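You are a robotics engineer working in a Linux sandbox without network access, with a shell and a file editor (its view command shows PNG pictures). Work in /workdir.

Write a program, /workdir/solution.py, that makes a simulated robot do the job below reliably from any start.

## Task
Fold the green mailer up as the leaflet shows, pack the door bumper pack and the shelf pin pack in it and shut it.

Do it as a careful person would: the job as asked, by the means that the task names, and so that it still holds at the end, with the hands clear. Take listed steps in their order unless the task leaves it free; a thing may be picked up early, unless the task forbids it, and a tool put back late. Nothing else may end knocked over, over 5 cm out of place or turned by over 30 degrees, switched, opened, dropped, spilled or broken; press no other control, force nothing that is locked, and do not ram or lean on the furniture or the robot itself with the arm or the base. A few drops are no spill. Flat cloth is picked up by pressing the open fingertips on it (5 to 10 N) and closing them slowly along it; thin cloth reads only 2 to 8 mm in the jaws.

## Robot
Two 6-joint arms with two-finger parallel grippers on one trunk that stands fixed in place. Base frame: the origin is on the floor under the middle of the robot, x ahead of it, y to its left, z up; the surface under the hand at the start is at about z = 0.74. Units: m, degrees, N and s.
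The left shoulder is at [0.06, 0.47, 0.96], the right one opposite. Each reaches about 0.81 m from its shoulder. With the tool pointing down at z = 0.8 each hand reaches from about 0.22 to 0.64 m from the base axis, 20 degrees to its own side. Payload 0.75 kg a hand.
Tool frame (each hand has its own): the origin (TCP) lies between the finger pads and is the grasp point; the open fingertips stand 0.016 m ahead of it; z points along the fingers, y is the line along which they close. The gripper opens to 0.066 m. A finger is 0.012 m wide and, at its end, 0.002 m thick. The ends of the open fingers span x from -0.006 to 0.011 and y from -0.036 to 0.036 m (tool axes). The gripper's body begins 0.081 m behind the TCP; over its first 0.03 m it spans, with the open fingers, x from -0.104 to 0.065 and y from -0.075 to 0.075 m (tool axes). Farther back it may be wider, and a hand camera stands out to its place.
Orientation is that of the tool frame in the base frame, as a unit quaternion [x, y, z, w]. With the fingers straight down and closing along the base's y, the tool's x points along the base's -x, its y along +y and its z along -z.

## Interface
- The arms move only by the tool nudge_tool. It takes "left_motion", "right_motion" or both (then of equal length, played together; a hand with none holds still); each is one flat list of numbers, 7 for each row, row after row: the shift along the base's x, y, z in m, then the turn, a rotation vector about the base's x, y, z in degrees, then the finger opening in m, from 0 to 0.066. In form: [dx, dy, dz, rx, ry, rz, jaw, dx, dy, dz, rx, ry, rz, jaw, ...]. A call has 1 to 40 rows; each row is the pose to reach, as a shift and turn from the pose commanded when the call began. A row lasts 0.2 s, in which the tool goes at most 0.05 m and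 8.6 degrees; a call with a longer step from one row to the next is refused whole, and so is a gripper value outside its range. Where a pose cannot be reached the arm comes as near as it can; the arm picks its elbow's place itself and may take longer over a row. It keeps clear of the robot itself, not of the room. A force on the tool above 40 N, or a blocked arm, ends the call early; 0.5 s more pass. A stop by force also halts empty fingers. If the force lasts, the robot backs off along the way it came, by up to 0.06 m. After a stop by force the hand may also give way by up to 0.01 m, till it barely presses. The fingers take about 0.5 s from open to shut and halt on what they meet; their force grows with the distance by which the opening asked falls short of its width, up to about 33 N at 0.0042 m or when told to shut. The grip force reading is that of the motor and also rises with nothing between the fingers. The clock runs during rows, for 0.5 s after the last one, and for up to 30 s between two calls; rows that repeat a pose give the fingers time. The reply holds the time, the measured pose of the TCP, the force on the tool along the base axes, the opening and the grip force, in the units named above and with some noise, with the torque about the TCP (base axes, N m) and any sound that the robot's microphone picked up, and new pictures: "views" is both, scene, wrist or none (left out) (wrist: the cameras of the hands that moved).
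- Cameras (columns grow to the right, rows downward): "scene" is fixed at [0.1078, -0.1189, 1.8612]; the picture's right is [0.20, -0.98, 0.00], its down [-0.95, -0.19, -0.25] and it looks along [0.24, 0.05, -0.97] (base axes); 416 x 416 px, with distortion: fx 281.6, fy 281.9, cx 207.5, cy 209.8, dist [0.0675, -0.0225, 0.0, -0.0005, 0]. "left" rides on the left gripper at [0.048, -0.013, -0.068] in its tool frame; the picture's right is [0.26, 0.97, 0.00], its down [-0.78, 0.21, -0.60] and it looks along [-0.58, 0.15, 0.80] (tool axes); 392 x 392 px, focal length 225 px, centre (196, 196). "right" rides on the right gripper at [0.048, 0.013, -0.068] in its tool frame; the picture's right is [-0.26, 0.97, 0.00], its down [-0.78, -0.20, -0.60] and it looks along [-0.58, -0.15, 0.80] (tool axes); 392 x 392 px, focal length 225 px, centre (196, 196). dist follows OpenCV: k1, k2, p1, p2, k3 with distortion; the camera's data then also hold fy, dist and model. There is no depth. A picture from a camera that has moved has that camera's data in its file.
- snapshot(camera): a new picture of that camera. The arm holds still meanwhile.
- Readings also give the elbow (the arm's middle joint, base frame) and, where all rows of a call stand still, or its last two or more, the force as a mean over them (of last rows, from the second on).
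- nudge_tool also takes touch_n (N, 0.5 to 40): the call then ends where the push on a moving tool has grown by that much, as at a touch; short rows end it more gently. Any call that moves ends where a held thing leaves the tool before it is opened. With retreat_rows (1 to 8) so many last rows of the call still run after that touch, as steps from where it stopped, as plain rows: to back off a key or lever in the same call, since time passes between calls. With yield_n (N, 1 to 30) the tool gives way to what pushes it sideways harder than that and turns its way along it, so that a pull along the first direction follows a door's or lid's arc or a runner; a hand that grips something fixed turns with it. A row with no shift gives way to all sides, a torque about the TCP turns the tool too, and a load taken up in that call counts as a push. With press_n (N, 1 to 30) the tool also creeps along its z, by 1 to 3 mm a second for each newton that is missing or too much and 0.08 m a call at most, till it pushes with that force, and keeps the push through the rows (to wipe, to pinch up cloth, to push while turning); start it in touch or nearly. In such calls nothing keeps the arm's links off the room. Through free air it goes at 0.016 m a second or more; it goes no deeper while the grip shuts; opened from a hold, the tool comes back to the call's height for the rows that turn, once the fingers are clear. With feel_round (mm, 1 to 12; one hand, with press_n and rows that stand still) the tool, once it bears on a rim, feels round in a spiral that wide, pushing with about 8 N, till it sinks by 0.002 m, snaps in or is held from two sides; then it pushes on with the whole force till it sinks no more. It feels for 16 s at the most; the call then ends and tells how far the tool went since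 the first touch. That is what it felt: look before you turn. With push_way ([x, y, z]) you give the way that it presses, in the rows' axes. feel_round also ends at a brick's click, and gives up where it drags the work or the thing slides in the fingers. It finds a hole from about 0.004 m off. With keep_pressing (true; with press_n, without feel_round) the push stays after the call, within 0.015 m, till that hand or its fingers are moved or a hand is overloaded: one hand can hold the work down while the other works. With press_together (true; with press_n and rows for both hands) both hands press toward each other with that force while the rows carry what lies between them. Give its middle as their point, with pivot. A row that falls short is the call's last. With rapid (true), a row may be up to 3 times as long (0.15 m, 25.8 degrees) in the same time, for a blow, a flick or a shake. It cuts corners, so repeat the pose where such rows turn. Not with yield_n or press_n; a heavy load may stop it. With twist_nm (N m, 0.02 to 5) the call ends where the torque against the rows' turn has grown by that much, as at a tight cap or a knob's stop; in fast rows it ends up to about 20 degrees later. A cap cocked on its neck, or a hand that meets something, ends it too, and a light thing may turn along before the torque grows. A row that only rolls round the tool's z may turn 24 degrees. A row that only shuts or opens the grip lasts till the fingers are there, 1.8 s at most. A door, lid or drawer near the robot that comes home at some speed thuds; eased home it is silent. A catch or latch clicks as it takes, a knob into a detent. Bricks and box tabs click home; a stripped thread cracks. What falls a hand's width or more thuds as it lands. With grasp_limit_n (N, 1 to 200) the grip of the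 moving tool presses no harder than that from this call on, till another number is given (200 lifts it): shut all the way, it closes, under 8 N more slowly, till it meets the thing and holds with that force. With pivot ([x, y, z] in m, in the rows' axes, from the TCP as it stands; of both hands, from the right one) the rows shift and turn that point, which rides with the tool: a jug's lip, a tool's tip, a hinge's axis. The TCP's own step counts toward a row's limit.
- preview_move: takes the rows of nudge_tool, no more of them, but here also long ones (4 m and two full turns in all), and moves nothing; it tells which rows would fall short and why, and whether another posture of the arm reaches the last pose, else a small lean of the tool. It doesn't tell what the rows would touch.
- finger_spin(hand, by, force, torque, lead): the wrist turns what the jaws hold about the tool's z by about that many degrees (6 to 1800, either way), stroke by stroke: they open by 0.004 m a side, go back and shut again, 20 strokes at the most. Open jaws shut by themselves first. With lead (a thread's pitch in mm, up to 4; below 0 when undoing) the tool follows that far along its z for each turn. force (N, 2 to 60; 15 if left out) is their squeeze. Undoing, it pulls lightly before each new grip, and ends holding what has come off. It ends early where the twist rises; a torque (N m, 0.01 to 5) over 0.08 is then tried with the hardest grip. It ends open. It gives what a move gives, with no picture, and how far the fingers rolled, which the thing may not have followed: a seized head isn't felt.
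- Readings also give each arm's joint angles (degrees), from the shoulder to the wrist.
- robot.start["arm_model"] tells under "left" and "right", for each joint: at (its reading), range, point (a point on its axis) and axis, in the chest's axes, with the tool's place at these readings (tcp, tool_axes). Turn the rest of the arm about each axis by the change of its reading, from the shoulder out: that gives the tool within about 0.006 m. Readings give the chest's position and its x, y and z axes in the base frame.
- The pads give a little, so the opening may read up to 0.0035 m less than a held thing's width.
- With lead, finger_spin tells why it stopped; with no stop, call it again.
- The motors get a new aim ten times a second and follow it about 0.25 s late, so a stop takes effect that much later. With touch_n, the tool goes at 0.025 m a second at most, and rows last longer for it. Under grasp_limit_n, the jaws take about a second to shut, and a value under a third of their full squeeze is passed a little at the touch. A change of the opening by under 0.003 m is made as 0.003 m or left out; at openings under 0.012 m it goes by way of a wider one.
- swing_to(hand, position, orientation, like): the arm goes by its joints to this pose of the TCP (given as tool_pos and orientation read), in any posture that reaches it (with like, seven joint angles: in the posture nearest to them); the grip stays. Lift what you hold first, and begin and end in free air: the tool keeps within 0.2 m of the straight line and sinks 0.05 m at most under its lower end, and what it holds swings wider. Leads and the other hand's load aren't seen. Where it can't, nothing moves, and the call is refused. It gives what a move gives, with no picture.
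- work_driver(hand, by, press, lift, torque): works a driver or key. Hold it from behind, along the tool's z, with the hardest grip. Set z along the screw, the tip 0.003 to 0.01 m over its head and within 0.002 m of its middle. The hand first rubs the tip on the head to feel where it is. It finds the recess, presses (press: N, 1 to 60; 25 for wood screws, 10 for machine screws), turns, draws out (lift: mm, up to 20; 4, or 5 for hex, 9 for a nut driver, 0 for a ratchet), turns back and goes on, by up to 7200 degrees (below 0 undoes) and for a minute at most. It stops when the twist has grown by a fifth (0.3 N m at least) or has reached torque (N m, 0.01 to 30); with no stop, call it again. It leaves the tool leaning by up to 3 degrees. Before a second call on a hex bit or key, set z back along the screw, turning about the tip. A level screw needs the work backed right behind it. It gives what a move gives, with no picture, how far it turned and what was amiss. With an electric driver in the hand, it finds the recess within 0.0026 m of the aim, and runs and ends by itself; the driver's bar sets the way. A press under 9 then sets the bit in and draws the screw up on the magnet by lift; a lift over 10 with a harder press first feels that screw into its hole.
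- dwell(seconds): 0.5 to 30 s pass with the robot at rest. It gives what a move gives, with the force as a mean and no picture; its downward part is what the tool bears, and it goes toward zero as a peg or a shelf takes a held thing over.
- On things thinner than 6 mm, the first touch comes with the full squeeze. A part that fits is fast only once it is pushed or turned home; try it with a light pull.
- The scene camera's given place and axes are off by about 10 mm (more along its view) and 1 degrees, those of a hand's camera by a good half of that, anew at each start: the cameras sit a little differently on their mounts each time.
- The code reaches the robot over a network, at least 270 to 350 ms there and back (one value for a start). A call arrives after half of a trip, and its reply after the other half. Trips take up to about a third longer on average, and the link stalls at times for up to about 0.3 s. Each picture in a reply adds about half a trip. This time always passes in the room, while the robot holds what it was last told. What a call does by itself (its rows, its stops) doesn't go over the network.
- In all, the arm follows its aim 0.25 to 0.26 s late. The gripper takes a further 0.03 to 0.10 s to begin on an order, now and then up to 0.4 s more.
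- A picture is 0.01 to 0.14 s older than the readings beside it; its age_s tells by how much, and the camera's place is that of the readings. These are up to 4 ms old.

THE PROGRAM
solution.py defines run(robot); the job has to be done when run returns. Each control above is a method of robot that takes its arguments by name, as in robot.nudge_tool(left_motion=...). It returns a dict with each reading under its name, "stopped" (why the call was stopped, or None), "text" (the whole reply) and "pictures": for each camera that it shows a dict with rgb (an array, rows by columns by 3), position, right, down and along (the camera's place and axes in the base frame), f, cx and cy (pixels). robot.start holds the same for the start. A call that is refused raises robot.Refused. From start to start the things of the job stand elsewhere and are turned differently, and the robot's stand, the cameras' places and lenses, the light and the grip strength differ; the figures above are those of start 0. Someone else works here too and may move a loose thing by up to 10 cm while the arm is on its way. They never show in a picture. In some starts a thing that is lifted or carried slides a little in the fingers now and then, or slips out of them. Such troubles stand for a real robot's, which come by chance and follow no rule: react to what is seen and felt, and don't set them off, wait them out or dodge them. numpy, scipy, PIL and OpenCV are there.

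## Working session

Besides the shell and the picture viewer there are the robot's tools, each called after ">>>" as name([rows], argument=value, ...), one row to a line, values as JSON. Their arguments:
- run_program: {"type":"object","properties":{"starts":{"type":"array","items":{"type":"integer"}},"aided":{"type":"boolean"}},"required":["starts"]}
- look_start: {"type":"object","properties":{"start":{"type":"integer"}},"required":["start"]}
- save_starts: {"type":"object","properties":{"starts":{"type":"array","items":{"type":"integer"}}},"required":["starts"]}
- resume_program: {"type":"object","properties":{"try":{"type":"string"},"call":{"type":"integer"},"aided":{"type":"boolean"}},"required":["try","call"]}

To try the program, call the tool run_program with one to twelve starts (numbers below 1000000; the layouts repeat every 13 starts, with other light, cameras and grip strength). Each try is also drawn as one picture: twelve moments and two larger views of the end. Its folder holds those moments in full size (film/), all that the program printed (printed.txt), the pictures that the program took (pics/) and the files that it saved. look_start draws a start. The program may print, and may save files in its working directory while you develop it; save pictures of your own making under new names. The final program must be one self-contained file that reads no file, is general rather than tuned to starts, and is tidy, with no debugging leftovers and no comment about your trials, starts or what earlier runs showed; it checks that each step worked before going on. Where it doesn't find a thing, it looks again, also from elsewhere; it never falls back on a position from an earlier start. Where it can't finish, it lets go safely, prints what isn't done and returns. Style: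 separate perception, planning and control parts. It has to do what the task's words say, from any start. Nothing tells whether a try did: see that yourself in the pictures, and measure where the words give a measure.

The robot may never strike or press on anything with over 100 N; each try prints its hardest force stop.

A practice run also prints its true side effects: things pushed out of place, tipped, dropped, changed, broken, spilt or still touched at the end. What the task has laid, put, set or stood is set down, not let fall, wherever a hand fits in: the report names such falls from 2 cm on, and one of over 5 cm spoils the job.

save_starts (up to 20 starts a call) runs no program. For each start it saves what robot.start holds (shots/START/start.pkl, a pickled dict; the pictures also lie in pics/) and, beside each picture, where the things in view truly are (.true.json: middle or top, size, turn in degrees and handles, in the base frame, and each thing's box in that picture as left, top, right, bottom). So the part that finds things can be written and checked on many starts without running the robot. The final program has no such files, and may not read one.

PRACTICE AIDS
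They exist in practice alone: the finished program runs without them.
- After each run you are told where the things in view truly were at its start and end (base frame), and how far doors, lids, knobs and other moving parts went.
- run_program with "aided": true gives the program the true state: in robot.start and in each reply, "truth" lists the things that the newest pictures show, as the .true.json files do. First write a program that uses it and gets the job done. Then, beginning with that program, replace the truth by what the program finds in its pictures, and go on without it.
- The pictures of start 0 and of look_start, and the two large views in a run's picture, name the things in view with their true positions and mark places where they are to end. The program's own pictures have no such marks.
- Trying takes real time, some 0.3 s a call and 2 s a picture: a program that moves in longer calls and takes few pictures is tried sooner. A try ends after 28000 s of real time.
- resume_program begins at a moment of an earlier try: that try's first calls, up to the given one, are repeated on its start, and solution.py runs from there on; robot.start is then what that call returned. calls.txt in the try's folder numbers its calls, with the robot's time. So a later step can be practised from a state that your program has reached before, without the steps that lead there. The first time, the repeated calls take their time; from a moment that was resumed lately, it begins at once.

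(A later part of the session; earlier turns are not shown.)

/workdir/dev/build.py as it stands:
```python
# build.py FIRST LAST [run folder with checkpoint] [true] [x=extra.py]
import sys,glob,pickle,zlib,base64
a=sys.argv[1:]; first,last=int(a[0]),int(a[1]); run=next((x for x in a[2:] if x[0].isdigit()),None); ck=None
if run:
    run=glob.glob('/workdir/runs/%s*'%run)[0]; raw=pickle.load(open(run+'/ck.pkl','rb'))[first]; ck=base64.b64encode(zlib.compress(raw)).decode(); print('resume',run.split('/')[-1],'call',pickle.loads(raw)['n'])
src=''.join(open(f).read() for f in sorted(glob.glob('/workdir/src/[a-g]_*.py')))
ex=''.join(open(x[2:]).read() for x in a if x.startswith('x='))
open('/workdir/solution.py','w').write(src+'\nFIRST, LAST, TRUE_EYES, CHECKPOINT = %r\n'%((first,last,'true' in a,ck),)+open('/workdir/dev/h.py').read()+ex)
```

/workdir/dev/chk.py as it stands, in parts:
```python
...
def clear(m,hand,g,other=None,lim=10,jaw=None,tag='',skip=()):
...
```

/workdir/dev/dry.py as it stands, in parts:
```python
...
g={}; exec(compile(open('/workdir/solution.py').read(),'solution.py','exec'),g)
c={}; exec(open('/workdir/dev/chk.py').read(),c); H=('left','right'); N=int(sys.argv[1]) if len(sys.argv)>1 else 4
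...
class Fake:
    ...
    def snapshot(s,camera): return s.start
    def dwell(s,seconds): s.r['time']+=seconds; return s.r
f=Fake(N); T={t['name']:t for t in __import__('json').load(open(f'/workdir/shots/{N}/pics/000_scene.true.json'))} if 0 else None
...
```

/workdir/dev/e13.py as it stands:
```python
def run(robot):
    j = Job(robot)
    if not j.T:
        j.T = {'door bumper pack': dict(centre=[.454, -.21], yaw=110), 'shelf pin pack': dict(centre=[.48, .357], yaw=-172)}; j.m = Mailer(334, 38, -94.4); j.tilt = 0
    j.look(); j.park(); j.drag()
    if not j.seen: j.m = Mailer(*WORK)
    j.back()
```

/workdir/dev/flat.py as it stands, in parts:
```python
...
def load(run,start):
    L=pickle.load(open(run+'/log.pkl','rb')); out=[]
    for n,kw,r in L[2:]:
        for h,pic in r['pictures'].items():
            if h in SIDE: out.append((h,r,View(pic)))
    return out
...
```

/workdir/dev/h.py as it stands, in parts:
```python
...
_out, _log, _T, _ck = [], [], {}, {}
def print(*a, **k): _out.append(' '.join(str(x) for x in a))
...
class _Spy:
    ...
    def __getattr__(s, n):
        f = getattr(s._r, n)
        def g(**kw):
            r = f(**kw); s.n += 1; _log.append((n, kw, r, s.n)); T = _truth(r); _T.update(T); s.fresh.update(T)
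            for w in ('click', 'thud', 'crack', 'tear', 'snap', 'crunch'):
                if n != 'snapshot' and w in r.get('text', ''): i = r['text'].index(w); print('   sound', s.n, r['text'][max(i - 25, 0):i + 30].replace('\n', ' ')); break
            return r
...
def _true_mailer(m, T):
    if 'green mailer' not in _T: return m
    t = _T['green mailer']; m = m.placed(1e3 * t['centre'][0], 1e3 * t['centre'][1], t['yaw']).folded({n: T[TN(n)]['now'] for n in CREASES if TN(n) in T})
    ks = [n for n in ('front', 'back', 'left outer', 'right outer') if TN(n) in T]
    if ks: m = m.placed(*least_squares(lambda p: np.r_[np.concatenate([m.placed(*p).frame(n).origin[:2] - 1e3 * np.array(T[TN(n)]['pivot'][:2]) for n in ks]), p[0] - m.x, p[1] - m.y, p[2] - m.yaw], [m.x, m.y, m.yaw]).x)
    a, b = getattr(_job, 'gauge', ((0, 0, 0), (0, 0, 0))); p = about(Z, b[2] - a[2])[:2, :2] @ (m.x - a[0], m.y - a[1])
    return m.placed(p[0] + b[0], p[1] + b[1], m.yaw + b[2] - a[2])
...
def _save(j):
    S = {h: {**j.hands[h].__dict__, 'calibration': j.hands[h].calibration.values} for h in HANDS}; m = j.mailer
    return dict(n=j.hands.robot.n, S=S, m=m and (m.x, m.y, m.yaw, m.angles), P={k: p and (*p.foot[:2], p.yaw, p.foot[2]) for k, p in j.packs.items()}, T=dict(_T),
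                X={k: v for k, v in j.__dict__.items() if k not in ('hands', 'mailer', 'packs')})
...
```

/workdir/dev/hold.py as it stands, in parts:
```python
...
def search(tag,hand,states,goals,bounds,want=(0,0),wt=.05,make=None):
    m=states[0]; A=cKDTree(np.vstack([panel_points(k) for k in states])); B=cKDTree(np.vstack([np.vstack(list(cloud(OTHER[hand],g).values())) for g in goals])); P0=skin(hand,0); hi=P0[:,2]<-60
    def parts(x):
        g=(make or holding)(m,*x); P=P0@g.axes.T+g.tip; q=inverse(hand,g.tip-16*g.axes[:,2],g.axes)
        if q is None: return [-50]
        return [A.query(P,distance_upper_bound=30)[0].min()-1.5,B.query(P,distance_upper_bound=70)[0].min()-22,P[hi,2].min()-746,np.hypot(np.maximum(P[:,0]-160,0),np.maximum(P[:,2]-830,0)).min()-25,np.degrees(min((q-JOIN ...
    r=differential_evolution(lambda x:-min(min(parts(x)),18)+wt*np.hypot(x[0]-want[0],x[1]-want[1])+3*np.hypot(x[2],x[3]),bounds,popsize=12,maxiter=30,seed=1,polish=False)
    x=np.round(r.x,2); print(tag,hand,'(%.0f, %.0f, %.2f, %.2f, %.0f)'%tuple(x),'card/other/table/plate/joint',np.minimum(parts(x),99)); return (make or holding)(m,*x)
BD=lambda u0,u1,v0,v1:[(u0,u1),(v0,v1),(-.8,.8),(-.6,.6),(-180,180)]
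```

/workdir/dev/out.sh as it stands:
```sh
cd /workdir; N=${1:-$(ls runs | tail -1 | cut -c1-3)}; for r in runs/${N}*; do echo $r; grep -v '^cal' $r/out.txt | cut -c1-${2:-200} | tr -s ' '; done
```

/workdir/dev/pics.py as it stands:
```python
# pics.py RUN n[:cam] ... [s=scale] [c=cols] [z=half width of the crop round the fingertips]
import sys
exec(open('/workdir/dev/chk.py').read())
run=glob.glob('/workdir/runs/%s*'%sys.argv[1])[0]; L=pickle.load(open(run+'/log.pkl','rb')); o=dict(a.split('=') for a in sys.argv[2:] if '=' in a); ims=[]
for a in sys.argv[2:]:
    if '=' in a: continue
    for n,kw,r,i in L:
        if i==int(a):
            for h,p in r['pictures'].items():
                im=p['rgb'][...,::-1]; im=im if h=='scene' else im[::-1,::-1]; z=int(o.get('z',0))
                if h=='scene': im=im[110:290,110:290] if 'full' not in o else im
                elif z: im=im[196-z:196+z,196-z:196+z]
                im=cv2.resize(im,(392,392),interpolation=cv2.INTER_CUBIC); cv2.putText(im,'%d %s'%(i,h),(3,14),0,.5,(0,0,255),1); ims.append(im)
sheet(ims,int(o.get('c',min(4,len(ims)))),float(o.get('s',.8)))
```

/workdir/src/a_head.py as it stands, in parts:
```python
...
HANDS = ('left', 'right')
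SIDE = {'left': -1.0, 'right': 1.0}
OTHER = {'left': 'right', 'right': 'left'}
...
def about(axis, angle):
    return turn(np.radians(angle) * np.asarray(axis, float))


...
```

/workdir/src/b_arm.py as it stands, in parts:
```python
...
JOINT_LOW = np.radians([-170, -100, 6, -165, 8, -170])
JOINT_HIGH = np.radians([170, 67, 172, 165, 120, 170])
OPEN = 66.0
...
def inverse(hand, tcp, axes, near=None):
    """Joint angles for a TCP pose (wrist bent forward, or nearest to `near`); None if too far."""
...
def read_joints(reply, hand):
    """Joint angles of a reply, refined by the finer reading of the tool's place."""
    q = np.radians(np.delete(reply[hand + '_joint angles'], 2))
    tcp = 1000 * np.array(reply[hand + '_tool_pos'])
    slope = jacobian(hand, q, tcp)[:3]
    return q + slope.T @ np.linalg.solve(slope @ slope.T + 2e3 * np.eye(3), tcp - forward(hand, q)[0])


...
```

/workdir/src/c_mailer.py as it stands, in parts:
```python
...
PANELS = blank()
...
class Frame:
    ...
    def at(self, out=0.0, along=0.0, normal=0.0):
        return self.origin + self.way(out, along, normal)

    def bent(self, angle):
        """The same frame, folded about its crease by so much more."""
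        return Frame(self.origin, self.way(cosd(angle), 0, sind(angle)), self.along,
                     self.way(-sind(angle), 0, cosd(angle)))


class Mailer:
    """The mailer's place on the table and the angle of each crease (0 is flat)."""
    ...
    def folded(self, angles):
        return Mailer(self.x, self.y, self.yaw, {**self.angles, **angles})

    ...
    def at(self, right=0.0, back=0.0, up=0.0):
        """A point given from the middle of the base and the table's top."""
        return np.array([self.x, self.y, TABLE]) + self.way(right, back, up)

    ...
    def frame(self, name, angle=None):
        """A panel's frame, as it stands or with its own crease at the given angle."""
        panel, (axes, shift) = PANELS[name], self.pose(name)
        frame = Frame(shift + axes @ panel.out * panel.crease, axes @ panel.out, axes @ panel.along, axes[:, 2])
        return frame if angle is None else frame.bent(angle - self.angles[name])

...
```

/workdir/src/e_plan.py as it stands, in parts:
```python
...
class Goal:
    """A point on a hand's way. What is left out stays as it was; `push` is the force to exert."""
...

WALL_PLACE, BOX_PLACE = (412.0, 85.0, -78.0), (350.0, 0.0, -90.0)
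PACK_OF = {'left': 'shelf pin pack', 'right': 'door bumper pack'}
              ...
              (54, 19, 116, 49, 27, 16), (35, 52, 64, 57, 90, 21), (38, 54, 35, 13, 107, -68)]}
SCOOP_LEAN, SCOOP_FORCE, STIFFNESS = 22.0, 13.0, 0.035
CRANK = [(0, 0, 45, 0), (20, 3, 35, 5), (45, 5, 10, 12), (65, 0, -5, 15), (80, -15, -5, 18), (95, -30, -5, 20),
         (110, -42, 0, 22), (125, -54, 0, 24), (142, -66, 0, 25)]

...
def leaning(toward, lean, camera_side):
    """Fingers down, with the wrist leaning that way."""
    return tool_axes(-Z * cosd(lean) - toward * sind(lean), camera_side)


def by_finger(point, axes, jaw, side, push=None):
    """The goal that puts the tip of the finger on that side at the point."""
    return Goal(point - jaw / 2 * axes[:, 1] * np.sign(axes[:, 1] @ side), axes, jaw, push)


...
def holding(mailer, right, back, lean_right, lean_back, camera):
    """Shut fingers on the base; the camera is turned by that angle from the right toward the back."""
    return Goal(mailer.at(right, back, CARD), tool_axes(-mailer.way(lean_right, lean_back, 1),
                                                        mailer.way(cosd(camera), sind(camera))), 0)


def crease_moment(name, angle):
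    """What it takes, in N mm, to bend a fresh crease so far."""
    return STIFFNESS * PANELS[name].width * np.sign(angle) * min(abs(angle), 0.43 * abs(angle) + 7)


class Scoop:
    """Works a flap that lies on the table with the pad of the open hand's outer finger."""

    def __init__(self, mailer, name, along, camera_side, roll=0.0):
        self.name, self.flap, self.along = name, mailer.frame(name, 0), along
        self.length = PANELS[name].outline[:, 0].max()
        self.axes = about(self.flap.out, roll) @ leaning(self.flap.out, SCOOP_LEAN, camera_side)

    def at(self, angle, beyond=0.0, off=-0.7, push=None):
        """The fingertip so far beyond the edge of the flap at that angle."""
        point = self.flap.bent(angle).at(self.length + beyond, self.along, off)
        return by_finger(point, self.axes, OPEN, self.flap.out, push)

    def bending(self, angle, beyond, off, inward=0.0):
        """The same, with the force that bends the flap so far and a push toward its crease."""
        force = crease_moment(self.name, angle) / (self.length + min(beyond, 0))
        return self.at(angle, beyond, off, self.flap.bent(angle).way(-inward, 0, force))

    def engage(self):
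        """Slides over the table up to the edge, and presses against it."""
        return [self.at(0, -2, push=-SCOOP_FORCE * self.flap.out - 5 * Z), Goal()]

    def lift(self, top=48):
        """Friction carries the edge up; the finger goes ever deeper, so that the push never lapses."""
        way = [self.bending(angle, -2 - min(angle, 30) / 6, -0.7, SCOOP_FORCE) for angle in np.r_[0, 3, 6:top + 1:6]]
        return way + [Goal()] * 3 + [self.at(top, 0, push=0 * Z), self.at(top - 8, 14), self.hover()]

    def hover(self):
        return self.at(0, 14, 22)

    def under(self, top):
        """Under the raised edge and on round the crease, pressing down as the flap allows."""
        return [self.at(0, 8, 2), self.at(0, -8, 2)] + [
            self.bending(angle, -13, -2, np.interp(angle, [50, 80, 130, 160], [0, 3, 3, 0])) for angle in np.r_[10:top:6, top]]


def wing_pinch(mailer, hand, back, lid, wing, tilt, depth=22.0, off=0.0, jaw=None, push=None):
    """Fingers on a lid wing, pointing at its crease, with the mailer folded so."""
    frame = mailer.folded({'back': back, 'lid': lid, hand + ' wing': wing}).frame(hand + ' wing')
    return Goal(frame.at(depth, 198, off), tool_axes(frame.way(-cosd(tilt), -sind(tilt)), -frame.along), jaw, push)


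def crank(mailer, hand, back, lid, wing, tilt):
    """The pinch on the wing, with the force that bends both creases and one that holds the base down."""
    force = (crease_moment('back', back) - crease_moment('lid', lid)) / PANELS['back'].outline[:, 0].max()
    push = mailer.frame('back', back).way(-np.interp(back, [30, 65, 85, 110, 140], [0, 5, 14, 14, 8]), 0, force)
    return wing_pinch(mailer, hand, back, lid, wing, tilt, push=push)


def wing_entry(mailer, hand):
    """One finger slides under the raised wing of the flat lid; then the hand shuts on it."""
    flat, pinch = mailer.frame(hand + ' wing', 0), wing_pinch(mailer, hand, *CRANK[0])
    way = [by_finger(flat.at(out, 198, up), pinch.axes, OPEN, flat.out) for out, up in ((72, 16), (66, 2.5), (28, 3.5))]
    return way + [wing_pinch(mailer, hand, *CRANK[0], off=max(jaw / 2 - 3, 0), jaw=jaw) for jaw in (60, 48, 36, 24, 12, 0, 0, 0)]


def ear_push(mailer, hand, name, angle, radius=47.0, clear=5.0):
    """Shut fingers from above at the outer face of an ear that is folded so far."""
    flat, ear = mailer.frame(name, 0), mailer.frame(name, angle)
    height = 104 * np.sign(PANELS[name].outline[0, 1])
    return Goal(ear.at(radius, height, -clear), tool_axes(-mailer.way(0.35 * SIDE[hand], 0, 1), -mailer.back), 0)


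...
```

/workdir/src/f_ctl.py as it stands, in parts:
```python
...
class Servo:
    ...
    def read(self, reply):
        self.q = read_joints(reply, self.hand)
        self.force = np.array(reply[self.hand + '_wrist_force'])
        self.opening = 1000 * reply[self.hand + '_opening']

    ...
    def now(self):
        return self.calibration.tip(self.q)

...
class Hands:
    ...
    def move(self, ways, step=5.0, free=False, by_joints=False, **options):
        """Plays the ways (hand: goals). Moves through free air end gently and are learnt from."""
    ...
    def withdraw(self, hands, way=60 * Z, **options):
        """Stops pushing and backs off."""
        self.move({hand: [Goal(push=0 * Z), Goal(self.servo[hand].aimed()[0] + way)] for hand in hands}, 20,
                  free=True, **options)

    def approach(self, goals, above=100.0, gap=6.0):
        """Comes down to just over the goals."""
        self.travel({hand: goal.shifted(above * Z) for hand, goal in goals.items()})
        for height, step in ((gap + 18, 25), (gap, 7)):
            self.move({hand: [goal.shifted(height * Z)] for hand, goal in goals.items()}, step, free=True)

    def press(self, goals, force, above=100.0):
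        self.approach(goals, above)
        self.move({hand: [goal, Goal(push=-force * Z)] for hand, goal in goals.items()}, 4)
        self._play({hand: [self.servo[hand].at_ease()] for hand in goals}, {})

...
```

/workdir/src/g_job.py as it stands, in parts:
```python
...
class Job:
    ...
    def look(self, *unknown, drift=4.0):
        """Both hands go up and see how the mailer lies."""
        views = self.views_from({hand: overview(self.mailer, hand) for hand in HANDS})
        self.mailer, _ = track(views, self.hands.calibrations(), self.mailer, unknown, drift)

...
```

```bash
cd /workdir; ls -t dev/e1*.py | head -3; cat dev/e15.py; grep -v '^ *\(File\|~\|\^\)' runs/023_start4/out.txt | cut -c1-420; grep -n "F%\|edge" dev/e14.py dev/e13.py | head; cat dev/e14.py
```

```text
dev/e15.py
dev/e14.py
dev/e13.py
def _exp(s):
    hands, h = s.hands, 'left'; r = hands.robot
    hands.press({'right': holding(s.mailer, 0, 45, 0.45, -0.5, 58)}, 28); first = True
    for lean, force in ((24, 4), (24, 8), (24, 14), (14, 4), (14, 8), (14, 14), (5, 4), (5, 8), (10, 6)):
        r.fresh = {}; r.snapshot(camera='scene'); m = _true_mailer(s.mailer, r.fresh); f = m.frame('left wing', 0)
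        sc = Scoop(f, 54.3, 203, -m.back); sc.axes = leaning(f.out, lean, -m.back); lift = (2 * sind(abs(lean)) - 1) * Z
        def st():
            r.fresh = {}; r.snapshot(camera=h); k = _true_mailer(s.mailer, r.fresh); g = k.frame('left wing'); p, R = hands[h].now()
            d = p + hands[h].opening / 2 * R[:, 1] * np.sign(R[:, 1] @ f.out) - g.at(54.3, 203)
            return k['left wing'], '%.1f(%.1f,%.1f,%.1f F%.0f)' % (k['left wing'], d @ g.out, d @ g.normal, d @ g.along, hands[h].force @ g.out)
        start = sc.at(0, 3.5).shifted(lift)
        hands.approach({h: start}, 100 if first else 26); first = False
        hands.move({h: [start, Goal(push=-3 * Z), Goal()]}, 2); t = [st()[1]]
        hands.move({h: [sc.at(0, -2, -10 * f.out - 4 * Z).shifted(lift), Goal()]}, 1.5); t.append(st()[1])
        hands.move({h: [sc.at(a, -1, -force * f.bent(a).out - z * Z).shifted(lift) for a, z in ((0, 1), (3, 0), (7, 0), (11, 0))]}, 6)
        for i in range(5):
            a, x = st(); t.append(x)
            if a < 3 and not r.dry: break
            r.dwell(seconds=0.5 + i / 2)
        print((lean, force), *t)
        hands.move({h: [Goal(push=0 * Z), sc.at(11, 12)]}, 8)
Job.back_wall = _exp
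== step 3 fold the back wall call 73 t 193
(24, 4) 0.0(3.5,-0.1,0.4 F1) -0.0(-0.0,-0.1,1.0 F9) 0.4(-6.8,5.4,-4.6 F-1)
(24, 8) 0.4(3.3,-0.7,1.0 F-2) 0.5(-0.1,-0.6,0.9 F8) 5.5(-0.2,-0.9,0.6 F1) 6.1(-0.2,-1.4,0.6 F1) 6.6(0.3,-2.7,0.4 F1) 7.4(0.2,-4.0,0.4 F1) 0.2(0.2,6.9,0.3 F1)
(24, 14) 0.2(2.9,-0.5,1.4 F-0) 0.2(-0.3,0.0,1.9 F6) 6.0(-0.4,-0.2,1.5 F5) 6.7(-0.4,-0.9,1.5 F5) 7.6(0.0,-1.8,1.5 F5) 8.6(-0.0,-2.8,1.5 F5) 9.6(1.1,-3.9,1.0 F5)
(14, 4) -0.1(3.4,-0.6,1.2 F-0) -0.0(0.0,-0.6,1.1 F8) 4.0(0.1,-1.0,0.1 F1) 4.7(0.1,-1.9,0.1 F1) 5.4(0.1,-2.6,0.1 F1) 0.7(0.1,5.0,-0.0 F2)
(14, 8) 0.7(4.5,-1.1,0.6 F-3) 1.0(0.9,-1.8,-1.0 F11) 5.8(0.6,-2.3,-1.2 F2) 6.5(0.5,-3.2,-1.2 F2) 7.4(0.5,-4.0,-1.2 F2) 8.3(0.4,-4.9,-1.2 F2) 8.8(0.3,-6.1,-1.3 F2)
(14, 14) 0.2(2.9,-0.6,1.3 F1) 0.3(-0.1,-1.2,1.6 F9) 5.9(-0.1,-1.0,1.5 F3) 6.7(-0.1,-1.7,1.5 F3) 7.6(-0.2,-2.6,1.5 F3) 8.3(0.4,-3.5,0.8 F3) 9.1(0.3,-4.5,0.8 F3)
(5, 4) 0.6(4.1,-1.7,0.9 F-1) 0.6(-0.3,-1.7,2.2 F11) 3.8(-0.4,-2.7,1.9 F2) 4.6(-0.5,-3.7,1.9 F2) 5.4(-0.5,-4.5,1.9 F2) 6.1(-0.6,-5.6,1.9 F2) 6.6(-0.8,-6.6,1.9 F1)
(5, 8) 0.4(3.2,-1.4,1.8 F-3) 0.3(0.1,-1.2,1.7 F7) 5.8(-0.5,-1.8,1.5 F0) 5.8(-0.6,-2.5,1.6 F0) 5.9(-0.7,-3.1,1.6 F0) 6.4(-0.7,-4.1,1.6 F0) 6.9(-0.6,-5.0,1.3 F0)
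(10, 6) 0.4(3.7,-1.3,-0.0 F2) 0.3(-0.6,-1.3,0.9 F10) 4.5(-0.5,-1.9,0.7 F3) 5.3(-0.5,-2.9,0.7 F3) 6.1(0.1,-3.7,0.1 F3) 6.9(0.7,-4.5,-0.2 F2) 7.7(0.6,-5.3,-0.2 F2)
== end call 244 t 440
dev/e14.py:11:            return '%s(%.1f,%.1f) F%.0f,%.0f edge%.0f ' % (t, d @ f.out, d[2], b[h].force @ f.out, b[h].force[2], k.at(L, 203)[2] - 741.5)
def run(robot):
    j = Job(robot); b = j.b; h = 'left'; j.tilt = 0
    j.look(cams=('scene', 'left'))
    for lean, down, over, lean1, roll in ((5, 3, 11, 5, 0), (5, 12, 14, 5, 0), (5, 12, 14, 22, 0), (5, 12, 14, 22, -12), (10, 12, 14, 22, -12), (17, 12, 18, 17, 0), (30, 12, 18, 30, 0), (5, 20, 20, 22, 0)):
        f = j.m.frame('left wing', 0); L = 54.3
        def G(out, up, ln, **k):
            R = about(f.out, roll) @ tool_axes(-Z * cosd(ln) - f.out * sind(ln), -f.along); o = R[:, 1] * np.sign(R[:, 1] @ f.out)
            return Goal(f.at(L + out, 203, up - 1.5 + 2.5 * sind(ln) + 6 * abs(sind(roll))) - 33 * o, R, **k)
        def say(t):
            p, R = b[h].now(); d = p + 33 * R[:, 1] * np.sign(R[:, 1] @ f.out) - f.at(L, 203, -1.5); j.take(b.reply); k = j.m.frame('left wing')
            return '%s(%.1f,%.1f) F%.0f,%.0f edge%.0f ' % (t, d @ f.out, d[2], b[h].force @ f.out, b[h].force[2], k.at(L, 203)[2] - 741.5)
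        g = G(6, 0, lean, jaw=OPEN)
        j.travel({h: [Goal(g.tip + 25 * Z, g.axes, OPEN)]}); b.move({h: [G(6, 7, lean)]}, 6, free=True)
        b.move({h: [g, Goal(push=-down * Z), Goal()]}, 3); t = say('dn')
        b.move({h: [G(-over, 0, lean), Goal()]}, 3); t += say('in')
        b.move({h: [Goal(push=0 * Z)] + [G(-over, 14 * s, lean + s * (lean1 - lean)) for s in (.25, .5, .75, 1)]}, 8, views='wrist'); t += say('up')
        b.move({h: [G(-over - 6, 14, lean1)] + [Goal()] * 8}, 3, views='wrist'); t += say('in2')
        b.move({h: [G(15, 14, lean1)]}, 8, views='wrist'); j.take(b.reply)
        print((lean, down, over, lean1, roll), t, '@%.0f %.0f %.1f' % (j.m.x, j.m.y, j.m.yaw), 'w%.1f b%.1f' % (j.m['left wing'], j.m['back']))
```

```bash
cd /workdir
python3 - <<'E'
import re
p='/workdir/dev/h.py'; s=open(p).read()
s=s.replace("""        def g(**kw):
            r = f(**kw);""","""        def g(**kw):
            if n != 'snapshot' and '_job' in globals() and not s.dry: _ck['c%d' % s.n] = _pk.dumps(_save(_job))
            r = f(**kw);""")
open(p,'w').write(s)
p='/workdir/dev/build.py'; s=open(p).read()
s=s.replace("[first]; ck=","[next((x for x in a[2:] if x[0]=='c' and x[1:].isdigit()),first)]; ck=")
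open(p,'w').write(s)
E
cat > /tmp/mk.py <<'E'
exec(open('/workdir/dev/chk.py').read())
run='/workdir/runs/024_start4'; L=pickle.load(open(run+'/log.pkl','rb')); C=pickle.load(open(run+'/ck.pkl','rb')); c=pickle.loads(C[3]); N=117
for n,kw,r,i in L:
    if n=='nudge_tool' and i<=N:
        for h in HANDS:
            if h+'_motion' in kw:
                m=np.array(kw[h+'_motion'][-7:]); p,R=c['S'][h]['command']; c['S'][h]['command']=(p+1e3*m[:3],about(m[3:6],1)@R); c['S'][h]['jaw']=1e3*m[6]
            c['S'][h]['q']=c['S'][h]['aim']=read_joints(r,h)
c['S']['right']['push']=-28*Z; c['n']=N; c['m']=(411.5,83.5,-82.4,{'left wing':44}); C['c%d'%N]=pickle.dumps(c); pickle.dump(C,open(run+'/ck.pkl','wb'))
E
python3 /tmp/mk.py; python3 dev/build.py 4 4 024 c117; python3 dev/dry.py 4 | tail; sed -n '40,50p' runs/024_start4/calls.txt | cut -c1-100;  sed -n '115,120p' runs/024_start4/calls.txt | cut -c1-100
```

```text
resume 024_start4 call 117
== step 4 fold the back wall call 117 t 0
   1 back_wall hands.move({'left': [crank(mailer, 'left', *row) f :: l.fing/lw -1 l.tip/lw -0
== end call 132 t 40
dry 12 calls 40 s
40 116.7 s nudge_tool
41 121.0 s nudge_tool
42 121.4 s snapshot
43 126.0 s nudge_tool
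44 127.7 s nudge_tool
45 129.5 s nudge_tool
46 131.4 s nudge_tool
47 133.4 s nudge_tool
48 138.8 s nudge_tool
49 141.2 s nudge_tool
50 143.9 s nudge_tool
115 277.6 s nudge_tool
116 282.3 s nudge_tool
117 282.6 s snapshot
118 285.6 s nudge_tool
119 289.9 s nudge_tool
120 291.3 s nudge_tool
```

>>> resume_program(try="024_start4", call=117, aided=true)

```text
start 4: the program ran to its end; ended at 334 s after 35 calls; force stops 0; side effects: none; picture: runs/026_start4/film.png
truly, at the start (base frame, m): green mailer middle [0.334, 0.038, 0.741], turned -94.0 degrees; door bumper pack middle [0.454, -0.21, 0.749], turned 110.0 degrees; green mailer inside top [0.338, 0.038, 0.743], turned -94.0 degrees; shelf pin pack middle [0.48, 0.357, 0.749], turned -172.0 degrees; green mailer right outer wall middle [0.323, -0.097, 0.741], turned to 0.0 degrees (shut 90.0, open 0.0); green mailer right wall top middle [0.321, -0.131, 0.741], turned to 0.0 degrees (shut 90.0, open 0.0); green mailer right back ear middle [0.418, -0.098, 0.741], turned to 0.0 degrees (shut 90.0, open 0.0); green mailer right inner wall middle [0.318, -0.166, 0.741], turned to 0.0 degrees (shut 90.0, open 0.0); green mailer right front ear middle [0.23, -0.083, 0.741], turned to -0.0 degrees (shut 90.0, open 0.0); green mailer back wall middle [0.429, 0.031, 0.741], turned to -0.0 degrees (shut 90.0, open 0.0); green mailer front wall middle [0.239, 0.045, 0.741], turned to 0.0 degrees (shut 90.0, open 0.0); green mailer left wall top middle [0.347, 0.207, 0.741], turned to 0.0 degrees (shut 90.0, open 0.0); green mailer right lid wing middle [0.515, -0.092, 0.741], turned to 0.0 degrees (shut 90.0, open 0.0); green mailer left inner wall middle [0.349, 0.241, 0.741], turned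 to 0.0 degrees (shut 90.0, open 0.0); green mailer left outer wall middle [0.344, 0.173, 0.741], turned to 0.0 degrees (shut 90.0, open 0.0); green mailer lid middle [0.523, 0.023, 0.741], turned to -0.0 degrees (shut 90.0, open 0.0)
truly, at the end (base frame, m): green mailer middle [0.407, 0.087, 0.742], turned -80.0 degrees; door bumper pack middle [0.358, -0.371, 0.749], turned 1.0 degrees; green mailer inside top [0.411, 0.088, 0.743], turned -80.0 degrees; shelf pin pack middle [0.332, 0.455, 0.749], turned -179.0 degrees; green mailer left lid wing middle [0.538, 0.228, 0.829], turned to 5.5 degrees (shut 90.0, open 0.0); green mailer left back ear middle [0.466, 0.229, 0.765], turned to 0.1 degrees (shut 90.0, open 0.0); green mailer left wall top middle [0.377, 0.254, 0.742], turned to 0.1 degrees (shut 90.0, open 0.0); green mailer left outer wall middle [0.383, 0.22, 0.742], turned to 0.0 degrees (shut 90.0, open 0.0); green mailer left inner wall middle [0.371, 0.288, 0.742], turned to 0.0 degrees (shut 90.0, open 0.0); green mailer right front ear middle [0.337, -0.056, 0.742], turned to 0.0 degrees (shut 90.0, open 0.0); green mailer right outer wall middle [0.43, -0.046, 0.742], turned to 0.1 degrees (shut 90.0, open 0.0); green mailer right wall top middle [0.437, -0.08, 0.742], turned to 0.1 degrees (shut 90.0, open 0.0); green mailer right lid wing middle [0.58, 0.001, 0.828], turned to 0.0 degrees (shut 90.0, open 0.0); green mailer right inner wall middle [0.443, -0.114, 0.742], turned to -0.0 degrees (shut 90.0, open 0.0); green mailer left front ear middle [0.291, 0.197, 0.742], turned to 0.0 degrees (shut 90.0, open 0.0); green mailer right back ear middle [0.511, -0.025, 0.765], turned to 0.0 degrees (shut 90.0, open 0.0)
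truly, parts that move: green mailer right outer wall turns from 90 (shut) to 0 (open) degrees: 0 at the start, 0 to 0.1 on the way, 0.1 at the end; green mailer right wall top turns from 90 (shut) to 0 (open) degrees: 0 at the start, 0 to 0.1 on the way, 0.1 at the end; green mailer right back ear turns from 90 (shut) to 0 (open) degrees: 0 at the start, 0 to 0.1 on the way, 0 at the end; green mailer right inner wall turns from 90 (shut) to 0 (open) degrees: 0 at the start, 0 to 0 on the way, -0 at the end; green mailer right front ear turns from 90 (shut) to 0 (open) degrees: -0 at the start, -0 to -0 on the way, 0 at the end; green mailer back wall turns from 90 (shut) to 0 (open) degrees: -0 at the start, -0 to 101.1 on the way, 50.7 at the end; green mailer front wall turns from 90 (shut) to 0 (open) degrees: 0 at the start, 0 to 0.1 on the way, 0.1 at the end; green mailer left wall top turns from 90 (shut) to 0 (open) degrees: 0 at the start, 0 to 0.1 on the way, 0.1 at the end
```

```bash
cd /workdir; sh dev/out.sh
```

```text
runs/026_start4
== step 4 fold the back wall call 117 t 283
120 (20, 3, 35, 5) @410 83 -81.0 back=20 lid=4 lw=34 | miss [0.6 1.5 0.7] F [ 3.8 8.5 -5.2] op 1.8
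123 (45, 5, 10, 12) @410 83 -81.0 back=44 lid=6 lw=9 | miss [ 2.2 -0.3 3.5] F [1.8 0.1 1.6] op 1.8
126 (65, 0, -5, 15) @410 83 -80.9 back=61 lid=6 lw=-6 | miss [ 2.7 -1.1 4. ] F [4.4 3.3 4.3] op 2.0
129 (80, -15, -5, 18) @410 83 -80.9 back=72 lid=-3 lw=-5 | miss [ 2.9 -0. 4.9] F [ 6.3 10.1 6.4] op 2.2
132 (95, -30, -5, 20) @410 83 -80.7 back=80 lid=-9 lw=-4 | miss [3. 3.9 7.7] F [ 7.7 10.5 10.3] op 2.4
135 (110, -42, 0, 22) @410 83 -80.7 back=92 lid=-15 | miss [ 3.4 5.3 11.3] F [ 6.5 9.2 14.6] op 2.6
138 (125, -54, 0, 24) @410 83 -80.8 back=101 lid=-24 | miss [ 3.8 12.2 16.6] F [ 6.8 10.3 17.4] op 2.2
141 (142, -66, 0, 25) @410 83 -80.6 back=101 lid=-16 | miss [ 4.2 21.8 29.2] F [ 8.2 12.1 26.6] op 2.4
144 held @410 83 -80.6 back=101 lid=-16 | miss [ 3.8 20.9 29.1] F [ 7.2 11.5 28. ] op 2.4
147 rest @410 83 -80.6 back=76 lid=-26 | miss [1.1 0.4 4.1] F [ 1.1 -1.5 2.3] op 2.0
152 SEEN @410 83 -80.4 back=49 lid=-13 lw=-26 | err 0.1 0.6 -0.2 lw-32
== end call 152 t 333
```

```bash
cd /workdir; python3 dev/pics.py 026 143 144 151 152 c=4 s=0.9; python3 - <<'E'
import pickle
L=pickle.load(open('/workdir/runs/026_start4/log.pkl','rb'))
for n,kw,r,i in L:
    if i in (137,140,143):
        for t in r['truth']:
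            if t['name'].endswith(('back wall','lid','left back ear')): print(i,{k:v for k,v in t.items() if k!='box'})
E
```

```text
137 {'name': 'green mailer back wall', 'centre': [0.464, 0.098, 0.773], 'moves': 'turns', 'axis': [0.17, -0.99, 0.0], 'pivot': [0.47, 0.099, 0.741], 'now': 101.0, 'shut_open': [90.0, 0.0]}
137 {'name': 'green mailer lid', 'centre': [0.472, 0.099, 0.864], 'moves': 'turns', 'axis': [0.17, -0.99, 0.0], 'pivot': [0.458, 0.097, 0.803], 'now': -24.0, 'shut_open': [90.0, 0.0]}
137 {'name': 'green mailer left back ear', 'centre': [0.442, 0.225, 0.771], 'handles': [[0.439, 0.248, 0.767]], 'moves': 'turns', 'axis': [-0.19, -0.03, 0.98], 'pivot': [0.447, 0.196, 0.773], 'now': 0.1, 'shut_open': [90.0, 0.0]}
140 {'name': 'green mailer back wall', 'centre': [0.464, 0.098, 0.773], 'moves': 'turns', 'axis': [0.17, -0.98, 0.0], 'pivot': [0.47, 0.099, 0.741], 'now': 100.6, 'shut_open': [90.0, 0.0]}
140 {'name': 'green mailer lid', 'centre': [0.464, 0.098, 0.866], 'moves': 'turns', 'axis': [0.17, -0.98, 0.0], 'pivot': [0.459, 0.097, 0.803], 'now': -15.8, 'shut_open': [90.0, 0.0]}
140 {'name': 'green mailer left back ear', 'centre': [0.442, 0.225, 0.771], 'handles': [[0.439, 0.248, 0.767]], 'moves': 'turns', 'axis': [-0.18, -0.03, 0.98], 'pivot': [0.447, 0.196, 0.773], 'now': 0.1, 'shut_open': [90.0, 0.0]}
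143 {'name': 'green mailer back wall', 'centre': [0.464, 0.098, 0.773], 'moves': 'turns', 'axis': [0.18, -0.98, 0.0], 'pivot': [0.47, 0.099, 0.741], 'now': 100.8, 'shut_open': [90.0, 0.0]}
143 {'name': 'green mailer lid', 'centre': [0.464, 0.098, 0.866], 'moves': 'turns', 'axis': [0.18, -0.98, 0.0], 'pivot': [0.458, 0.097, 0.803], 'now': -15.8, 'shut_open': [90.0, 0.0]}
143 {'name': 'green mailer left back ear', 'centre': [0.442, 0.225, 0.771], 'handles': [[0.438, 0.248, 0.767]], 'moves': 'turns', 'axis': [-0.18, -0.03, 0.98], 'pivot': [0.446, 0.197, 0.773], 'now': 0.1, 'shut_open': [90.0, 0.0]}
```

View /workdir/v/m.png

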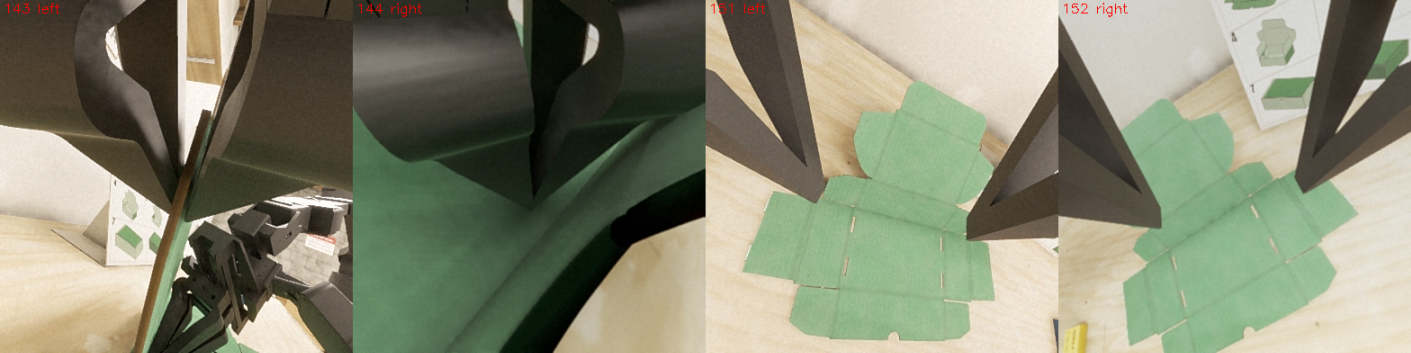

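```bash
cd /workdir
cat > dev/e16.py <<'E'
def _exp(s):
    hands = s.hands; r = hands.robot
    def tm(h):
        if r.dry: return s.mailer
        r.fresh = {}; r.snapshot(camera=h); return _true_mailer(s.mailer, r.fresh)
    for h, name, trials in (('left', 'left inner', ((22, 18, 11), (22, 24, 11), (12, 18, 11), (30, 18, 11), (22, 12, 11), (22, 18, 60))),
                            ('right', 'right inner', ((22, 18, 11), (22, 24, 11), (30, 18, 11), (36, 18, 11), (30, 18, 60)))):
        o = OTHER[h]; hands.press({o: holding(s.mailer, -30 * SIDE[h], 0, -.4 * SIDE[h], 0, -90)}, 28); first = True
        for lean, force, top in trials:
            m = tm(o) if first else k; f = m.frame(name, 0); sc = Scoop(m, name, 0, -m.back); sc.axes = leaning(f.out, lean, -m.back)
            def st():
                k = tm(h); g = k.frame(name); p, R = hands[h].now()
                d = p + hands[h].opening / 2 * R[:, 1] * np.sign(R[:, 1] @ f.out) - g.at(sc.length, 0)
                return k, '%.0f/%.0f/%.0f(%.1f,%.1f F%.0f)' % (k[h + ' outer'], k[h + ' top'], k[name], d @ g.out, d @ g.normal, hands[h].force @ f.out)
            hands.approach({h: sc.at(0, 3.5)}, 100 if first else 26); first = False
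            hands.move({h: [sc.at(0, 3.5), Goal(push=-3 * Z), Goal()]}, 2)
            hands.move({h: [sc.at(0, -2, push=-force * f.out - 5 * Z), Goal()], o: [Goal(push=-28 * Z + 8 * f.out)]}, 1.5); t = [st()[1]]
            for part in ((0, 3, 7, 11), (15, 20, 25), (30, 35, 40), (45, 50, 55, 60)):
                if part[-1] > top: break
                hands.move({h: [sc.at(a, -2, push=-force * f.out + (-2 if a == 0 else a / 15) * Z) for a in part]}, 6); t.append(st()[1])
            hands.dwell(2); t.append(st()[1])
            hands.move({h: [Goal(push=0 * Z), sc.at(min(top, 30), 16), sc.hover()], o: [Goal(push=-28 * Z)]}, 8); k, x = st()
            print(h[0], (lean, force), *t, x[:x.index('(')], '@%.0f %.0f %.1f' % (k.x, k.y, k.yaw))
        s.mailer = k; hands.withdraw(HANDS, 80 * Z); s.look()
Job.pinch_wing = _exp
E
python3 dev/build.py 3 3 022 true x=dev/e16.py; python3 dev/dry.py 4 | grep -v '^[lr] (' | tail
```

```text
resume 022_start4 call 73
== step 3 take the lid call 73 t 0
== end call 185 t 239
dry 97 calls 239 s
```

>>> resume_program(try="022_start4", call=73, aided=true)

```text
start 4: the program ran to its end; ended at 462 s after 164 calls; force stops 0; side effects: none; picture: runs/027_start4/film.png
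truly, at the start (base frame, m): green mailer middle [0.334, 0.038, 0.741], turned -94.0 degrees; door bumper pack middle [0.454, -0.21, 0.749], turned 110.0 degrees; green mailer inside top [0.338, 0.038, 0.743], turned -94.0 degrees; shelf pin pack middle [0.48, 0.357, 0.749], turned -172.0 degrees; green mailer right outer wall middle [0.323, -0.097, 0.741], turned to 0.0 degrees (shut 90.0, open 0.0); green mailer right wall top middle [0.321, -0.131, 0.741], turned to 0.0 degrees (shut 90.0, open 0.0); green mailer right back ear middle [0.418, -0.098, 0.741], turned to 0.0 degrees (shut 90.0, open 0.0); green mailer right inner wall middle [0.318, -0.166, 0.741], turned to 0.0 degrees (shut 90.0, open 0.0); green mailer right front ear middle [0.23, -0.083, 0.741], turned to -0.0 degrees (shut 90.0, open 0.0); green mailer back wall middle [0.429, 0.031, 0.741], turned to -0.0 degrees (shut 90.0, open 0.0); green mailer front wall middle [0.239, 0.045, 0.741], turned to 0.0 degrees (shut 90.0, open 0.0); green mailer left wall top middle [0.347, 0.207, 0.741], turned to 0.0 degrees (shut 90.0, open 0.0); green mailer right lid wing middle [0.515, -0.092, 0.741], turned to 0.0 degrees (shut 90.0, open 0.0); green mailer left inner wall middle [0.349, 0.241, 0.741], turned to 0.0 degrees (shut 90.0, open 0.0); green mailer left outer wall middle [0.344, 0.173, 0.741], turned to 0.0 degrees (shut 90.0, open 0.0); green mailer lid middle [0.523, 0.023, 0.741], turned to -0.0 degrees (shut 90.0, open 0.0)
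truly, at the end (base frame, m): green mailer middle [0.417, 0.088, 0.741], turned -82.0 degrees; door bumper pack middle [0.358, -0.371, 0.749], turned 1.0 degrees; green mailer inside top [0.42, 0.089, 0.743], turned -82.0 degrees; shelf pin pack middle [0.332, 0.455, 0.749], turned -179.0 degrees; green mailer right inner wall middle [0.445, -0.11, 0.769], turned to 1.2 degrees (shut 90.0, open 0.0); green mailer left inner wall middle [0.388, 0.288, 0.764], turned to 1.0 degrees (shut 90.0, open 0.0); green mailer right wall top middle [0.44, -0.078, 0.759], turned to 1.2 degrees (shut 90.0, open 0.0); green mailer left wall top middle [0.393, 0.255, 0.756], turned to 1.5 degrees (shut 90.0, open 0.0); green mailer right outer wall middle [0.435, -0.044, 0.75], turned to 15.1 degrees (shut 90.0, open 0.0); green mailer left outer wall middle [0.398, 0.221, 0.748], turned to 12.3 degrees (shut 90.0, open 0.0); green mailer right front ear middle [0.341, -0.052, 0.742], turned to 0.0 degrees (shut 90.0, open 0.0); green mailer left front ear middle [0.305, 0.202, 0.742], turned to 0.0 degrees (shut 90.0, open 0.0); green mailer left back ear middle [0.492, 0.229, 0.742], turned to 0.1 degrees (shut 90.0, open 0.0); green mailer right back ear middle [0.528, -0.026, 0.742], turned to 0.0 degrees (shut 90.0, open 0.0); green mailer front wall middle [0.322, 0.075, 0.742], turned to 0.1 degrees (shut 90.0, open 0.0); green mailer back wall middle [0.511, 0.102, 0.741], turned to -0.0 degrees (shut 90.0, open 0.0)
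truly, parts that move: green mailer right outer wall turns from 90 (shut) to 0 (open) degrees: 0 at the start, 0 to 34.2 on the way, 15.1 at the end; green mailer right wall top turns from 90 (shut) to 0 (open) degrees: 0 at the start, 0 to 9.8 on the way, 1.2 at the end; green mailer right back ear turns from 90 (shut) to 0 (open) degrees: 0 at the start, 0 to 0.1 on the way, 0 at the end; green mailer right inner wall turns from 90 (shut) to 0 (open) degrees: 0 at the start, 0 to 8.8 on the way, 1.2 at the end; green mailer right front ear turns from 90 (shut) to 0 (open) degrees: -0 at the start, -0 to -0 on the way, 0 at the end; green mailer back wall turns from 90 (shut) to 0 (open) degrees: -0 at the start, -0 to -0 on the way, -0 at the end; green mailer front wall turns from 90 (shut) to 0 (open) degrees: 0 at the start, 0 to 0.1 on the way, 0.1 at the end; green mailer left wall top turns from 90 (shut) to 0 (open) degrees: 0 at the start, 0 to 13.1 on the way, 1.5 at the end
```

```bash
cd /workdir; sh dev/out.sh 027 300
```

```text
runs/027_start4
== step 3 take the lid call 73 t 193
l (22, 18) 0/0/0(0.0,-0.4 F13) 2/4/3(0.2,-0.8 F9) 0/6/6(0.3,-0.7 F9) 1/1/1 @413 83 -80.2
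l (22, 24) 1/1/1(-0.5,-2.7 F12) -0/9/9(-0.7,-3.6 F10) 2/10/10(-3.4,-7.7 F7) 0/1/1 @415 79 -81.1
l (12, 18) 0/1/1(-0.1,-2.4 F15) 3/4/4(0.2,-2.4 F9) 1/6/6(0.1,-2.3 F8) 0/1/1 @418 76 -82.2
l (30, 18) 0/1/1(-0.7,-1.9 F15) 9/5/5(-13.1,-11.1 F1) 9/6/5(-14.1,-11.2 F2) 0/1/1 @418 75 -82.4
l (22, 12) 0/1/1(-0.2,-2.6 F10) 2/4/3(-0.8,-2.7 F7) 2/4/4(-0.6,-2.6 F7) 0/1/1 @418 75 -82.8
l (22, 18) 0/1/1(-0.5,-2.6 F13) 2/4/4(-0.5,-2.9 F8) 11/10/9(-13.2,-11.0 F2) 18/12/11(-17.0,-9.1 F3) 28/13/12(-26.7,-6.0 F2) 30/12/10(-27.4,-6.3 F2) 12/2/1 @420 73 -83.3
161 TRUE @420 74 -83.5 lo=12 lt=2
r (22, 18) 0/0/-0(-0.7,-0.3 F14) 2/2/2(-0.0,-0.2 F9) 2/4/4(-0.2,-0.3 F10) 1/1/1 @420 76 -82.8
r (22, 24) 1/1/1(-1.8,-3.5 F11) 8/8/8(-6.0,-17.1 F8) 12/9/9(-20.8,-14.3 F3) -0/1/1 @420 82 -82.5
r (30, 18) 0/1/1(-1.1,-1.7 F10) 10/7/7(-18.4,-14.4 F2) 10/7/7(-21.6,-13.4 F2) 0/1/1 @420 82 -82.3
r (36, 18) 6/3/3(-18.7,-15.9 F4) 11/6/5(-23.4,-12.2 F0) 12/6/6(-23.7,-11.9 F-0) 0/1/1 @420 82 -82.5
r (30, 18) 0/1/1(-1.8,-3.0 F10) 10/6/6(-17.9,-13.5 F3) 15/9/8(-21.8,-10.5 F1) 22/10/9(-23.5,-7.6 F1) 33/9/8(-30.0,-2.7 F1) 34/9/8(-30.1,-2.8 F1) 15/1/1 @420 83 -82.5
237 TRUE @420 83 -82.5 lo=12 ro=15
== end call 237 t 461
```

```bash
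cd /workdir
python3 - <<'E'
p='/workdir/src/e_plan.py'; s=open(p).read()
a=s.index('class Scoop:'); b=s.index('def wing_pinch')
s=s[:a]+'''class Scoop:
    """Gets the open hand's outer finger under a flap that lies on the table."""

    def __init__(self, mailer, name, along, camera_side):
        self.name, self.flap, self.along = name, mailer.frame(name, 0), along
        self.length = PANELS[name].outline[:, 0].max()
        self.axes = leaning(self.flap.out, SCOOP_LEAN, camera_side)

    def at(self, frame, beyond=0.0, off=-0.7, push=None):
        """The fingertip so far beyond the edge of the flap, as it stands in that frame."""
        return by_finger(frame.at(self.length + beyond, self.along, off), self.axes, OPEN, self.flap.out, push)

    def start(self):
        return self.at(self.flap, 3.5)

    def engage(self):
        """Slides over the table up to the edge, and presses against it."""
        return [self.at(self.flap, -2, push=-SCOOP_FORCE * self.flap.out - 5 * Z), Goal()]

    def lift(self):
        """Friction carries the edge up till it is steep enough to ride up the finger."""
        return [self.at(self.flap.bent(angle), -2, push=-SCOOP_FORCE * self.flap.out + (angle / 12 if angle else -2) * Z)
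                for angle in (0, 3, 7, 11, 11, 11, 15, 18, 21, 25, 25, 25)]

    def bending(self, frame, angle, depth):
        """So deep under the flap, with the force that bends its crease so far."""
        return self.at(frame, -depth, -2, crease_moment(self.name, angle) / (self.length - depth) * frame.normal)


'''+s[b:]
s=s.replace("SCOOP_LEAN, SCOOP_FORCE, STIFFNESS = 22.0, 13.0, 0.035","SCOOP_LEAN, SCOOP_FORCE, HOLD_FORCE, STIFFNESS = 24.0, 18.0, 28.0, 0.035")
s=s.replace("(350.0, 0.0, -90.0)","(340.0, 30.0, -90.0)")
s=s.replace("""(95, -30, -5, 20),
         (110, -42, 0, 22), (125, -54, 0, 24), (142, -66, 0, 25)]""","""(95, -30, -5, 20),
         (110, -42, 0, 22), (120, -52, 0, 24)]""")
a=s.index('def wing_entry'); b=s.index('def ear_push')
s=s[:a]+'''def wing_entry(mailer, hand):
    """With one finger under the wing of the flat lid, the hand shuts on it."""
    return [wing_pinch(mailer, hand, *CRANK[0], off=max(jaw / 2 - 3, 0), jaw=jaw, push=0 * Z)
            for jaw in (66, 58, 48, 36, 24, 12, 0, 0, 0)]


'''+s[b:]
open(p,'w').write(s)
p='/workdir/dev/hold.py'; s=open(p).read()
s=s.replace("np.degrees(min((q-JOINT_LOW).min(),(JOINT_HIGH-q).min(),(q[2]-.55)))-4]","np.degrees(min((q-JOINT_LOW).min(),(JOINT_HIGH-q).min(),(q[2]-.55)))-4,np.maximum(P[:,1]+40,520+.5*(P[:,2]-740)-P[:,0]).min()+8]")
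s=s.replace("card/other/table/plate/joint","card/other/table/plate/joint/leaflet")
open(p,'w').write(s)
E
cat > /tmp/s5.py <<'E'
import sys
exec(open('dev/hold.py').read())
if sys.argv[1]=='a':
  m=Mailer(*WALL_PLACE)
  for h,al,cs in (('right',20,-1),('left',-20,1),('left',-20,-1)):
    sc=Scoop(m,'front',al,cs*m.right); G=[sc.start()]+[sc.bending(sc.flap.bent(a),a,16) for a in (40,70,104)]
    for g in (G[0],G[-1]): clear(m,h,g)
    if all(inverse(h,g.tip-16*g.axes[:,2],g.axes) is not None for g in G): search('front '+h,OTHER[h],[m.folded({'front':a}) for a in (0,60,100)],G,BD(-50,50,-10,30),(0,20),.1)
else:
  m=Mailer(*BOX_PLACE).folded({'front':57}); sc=Scoop(m,'left wing',200,-m.back); G=[sc.start(),sc.lift()[-1]]+wing_entry(m,'left')[::4]
  for g in G[::2]: clear(m,'left',g)
  search('wing','right',[m],G,BD(-20,80,165,200),(30,200),.1)
  G=[crank(m,'left',*c) for c in CRANK[::2]+CRANK[-1:]]
  for g in G: g.jaw=0
  for g in G[-2:]: clear(m,'left',g)
  search('crank','right',[m.folded({'back':min(c[0],100),'lid':max(c[1],-26)}) for c in CRANK[::2]],G,BD(-50,40,-25,25),(-25,0),.1)
E
python3 /tmp/s5.py a > /tmp/a.out & python3 /tmp/s5.py b; wait; cat /tmp/a.out
```

```text
 l r534  [26 52 68 27 53 11] 
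 l r520  [ 23  51  73  57  51 -13] 
 l r513  [ 21  53  76  59  51 -18] 
wing right (31, 199, 0.34, -0.45, -82) card/other/table/plate/joint/leaflet [ 0.3 46.1 35.7 99.   1.9  4. ]
 l r400  [  18   33  109   85   68 -116] 
 l r394  [  19   32  110   83   67 -115] 
crank right (-1, -8, 0.34, -0.20, 79) card/other/table/plate/joint/leaflet [22.  99.  42.4 21.  17.7 99. ]
 r r526  [ 71  50  71 -27  49 165] 
 r r570  [ 64  55  51 -22  60 151] 
front right left (-6, 25, -0.72, 0.21, -2) card/other/table/plate/joint/leaflet [20.7 18.  22.4 99.  19.1 99. ]
 l r437  [  68   37   99  -34   45 -165] 
 l r457 UNREACHABLE [ 59  34  93 -31  49 180] 
front left right (28, 20, 0.69, -0.34, 166) card/other/table/plate/joint/leaflet [ 7.1  8.7 20.5 99.   7.3 65.4]
 l r437  [ 68  37  99 -34  45  15] 
 l r457  [ 59  34  93 -31  49   0] 
front left right (33, 14, 0.77, -0.26, 168) card/other/table/plate/joint/leaflet [ 7.3  8.1 16.3 99.   7.3 58.6]
```

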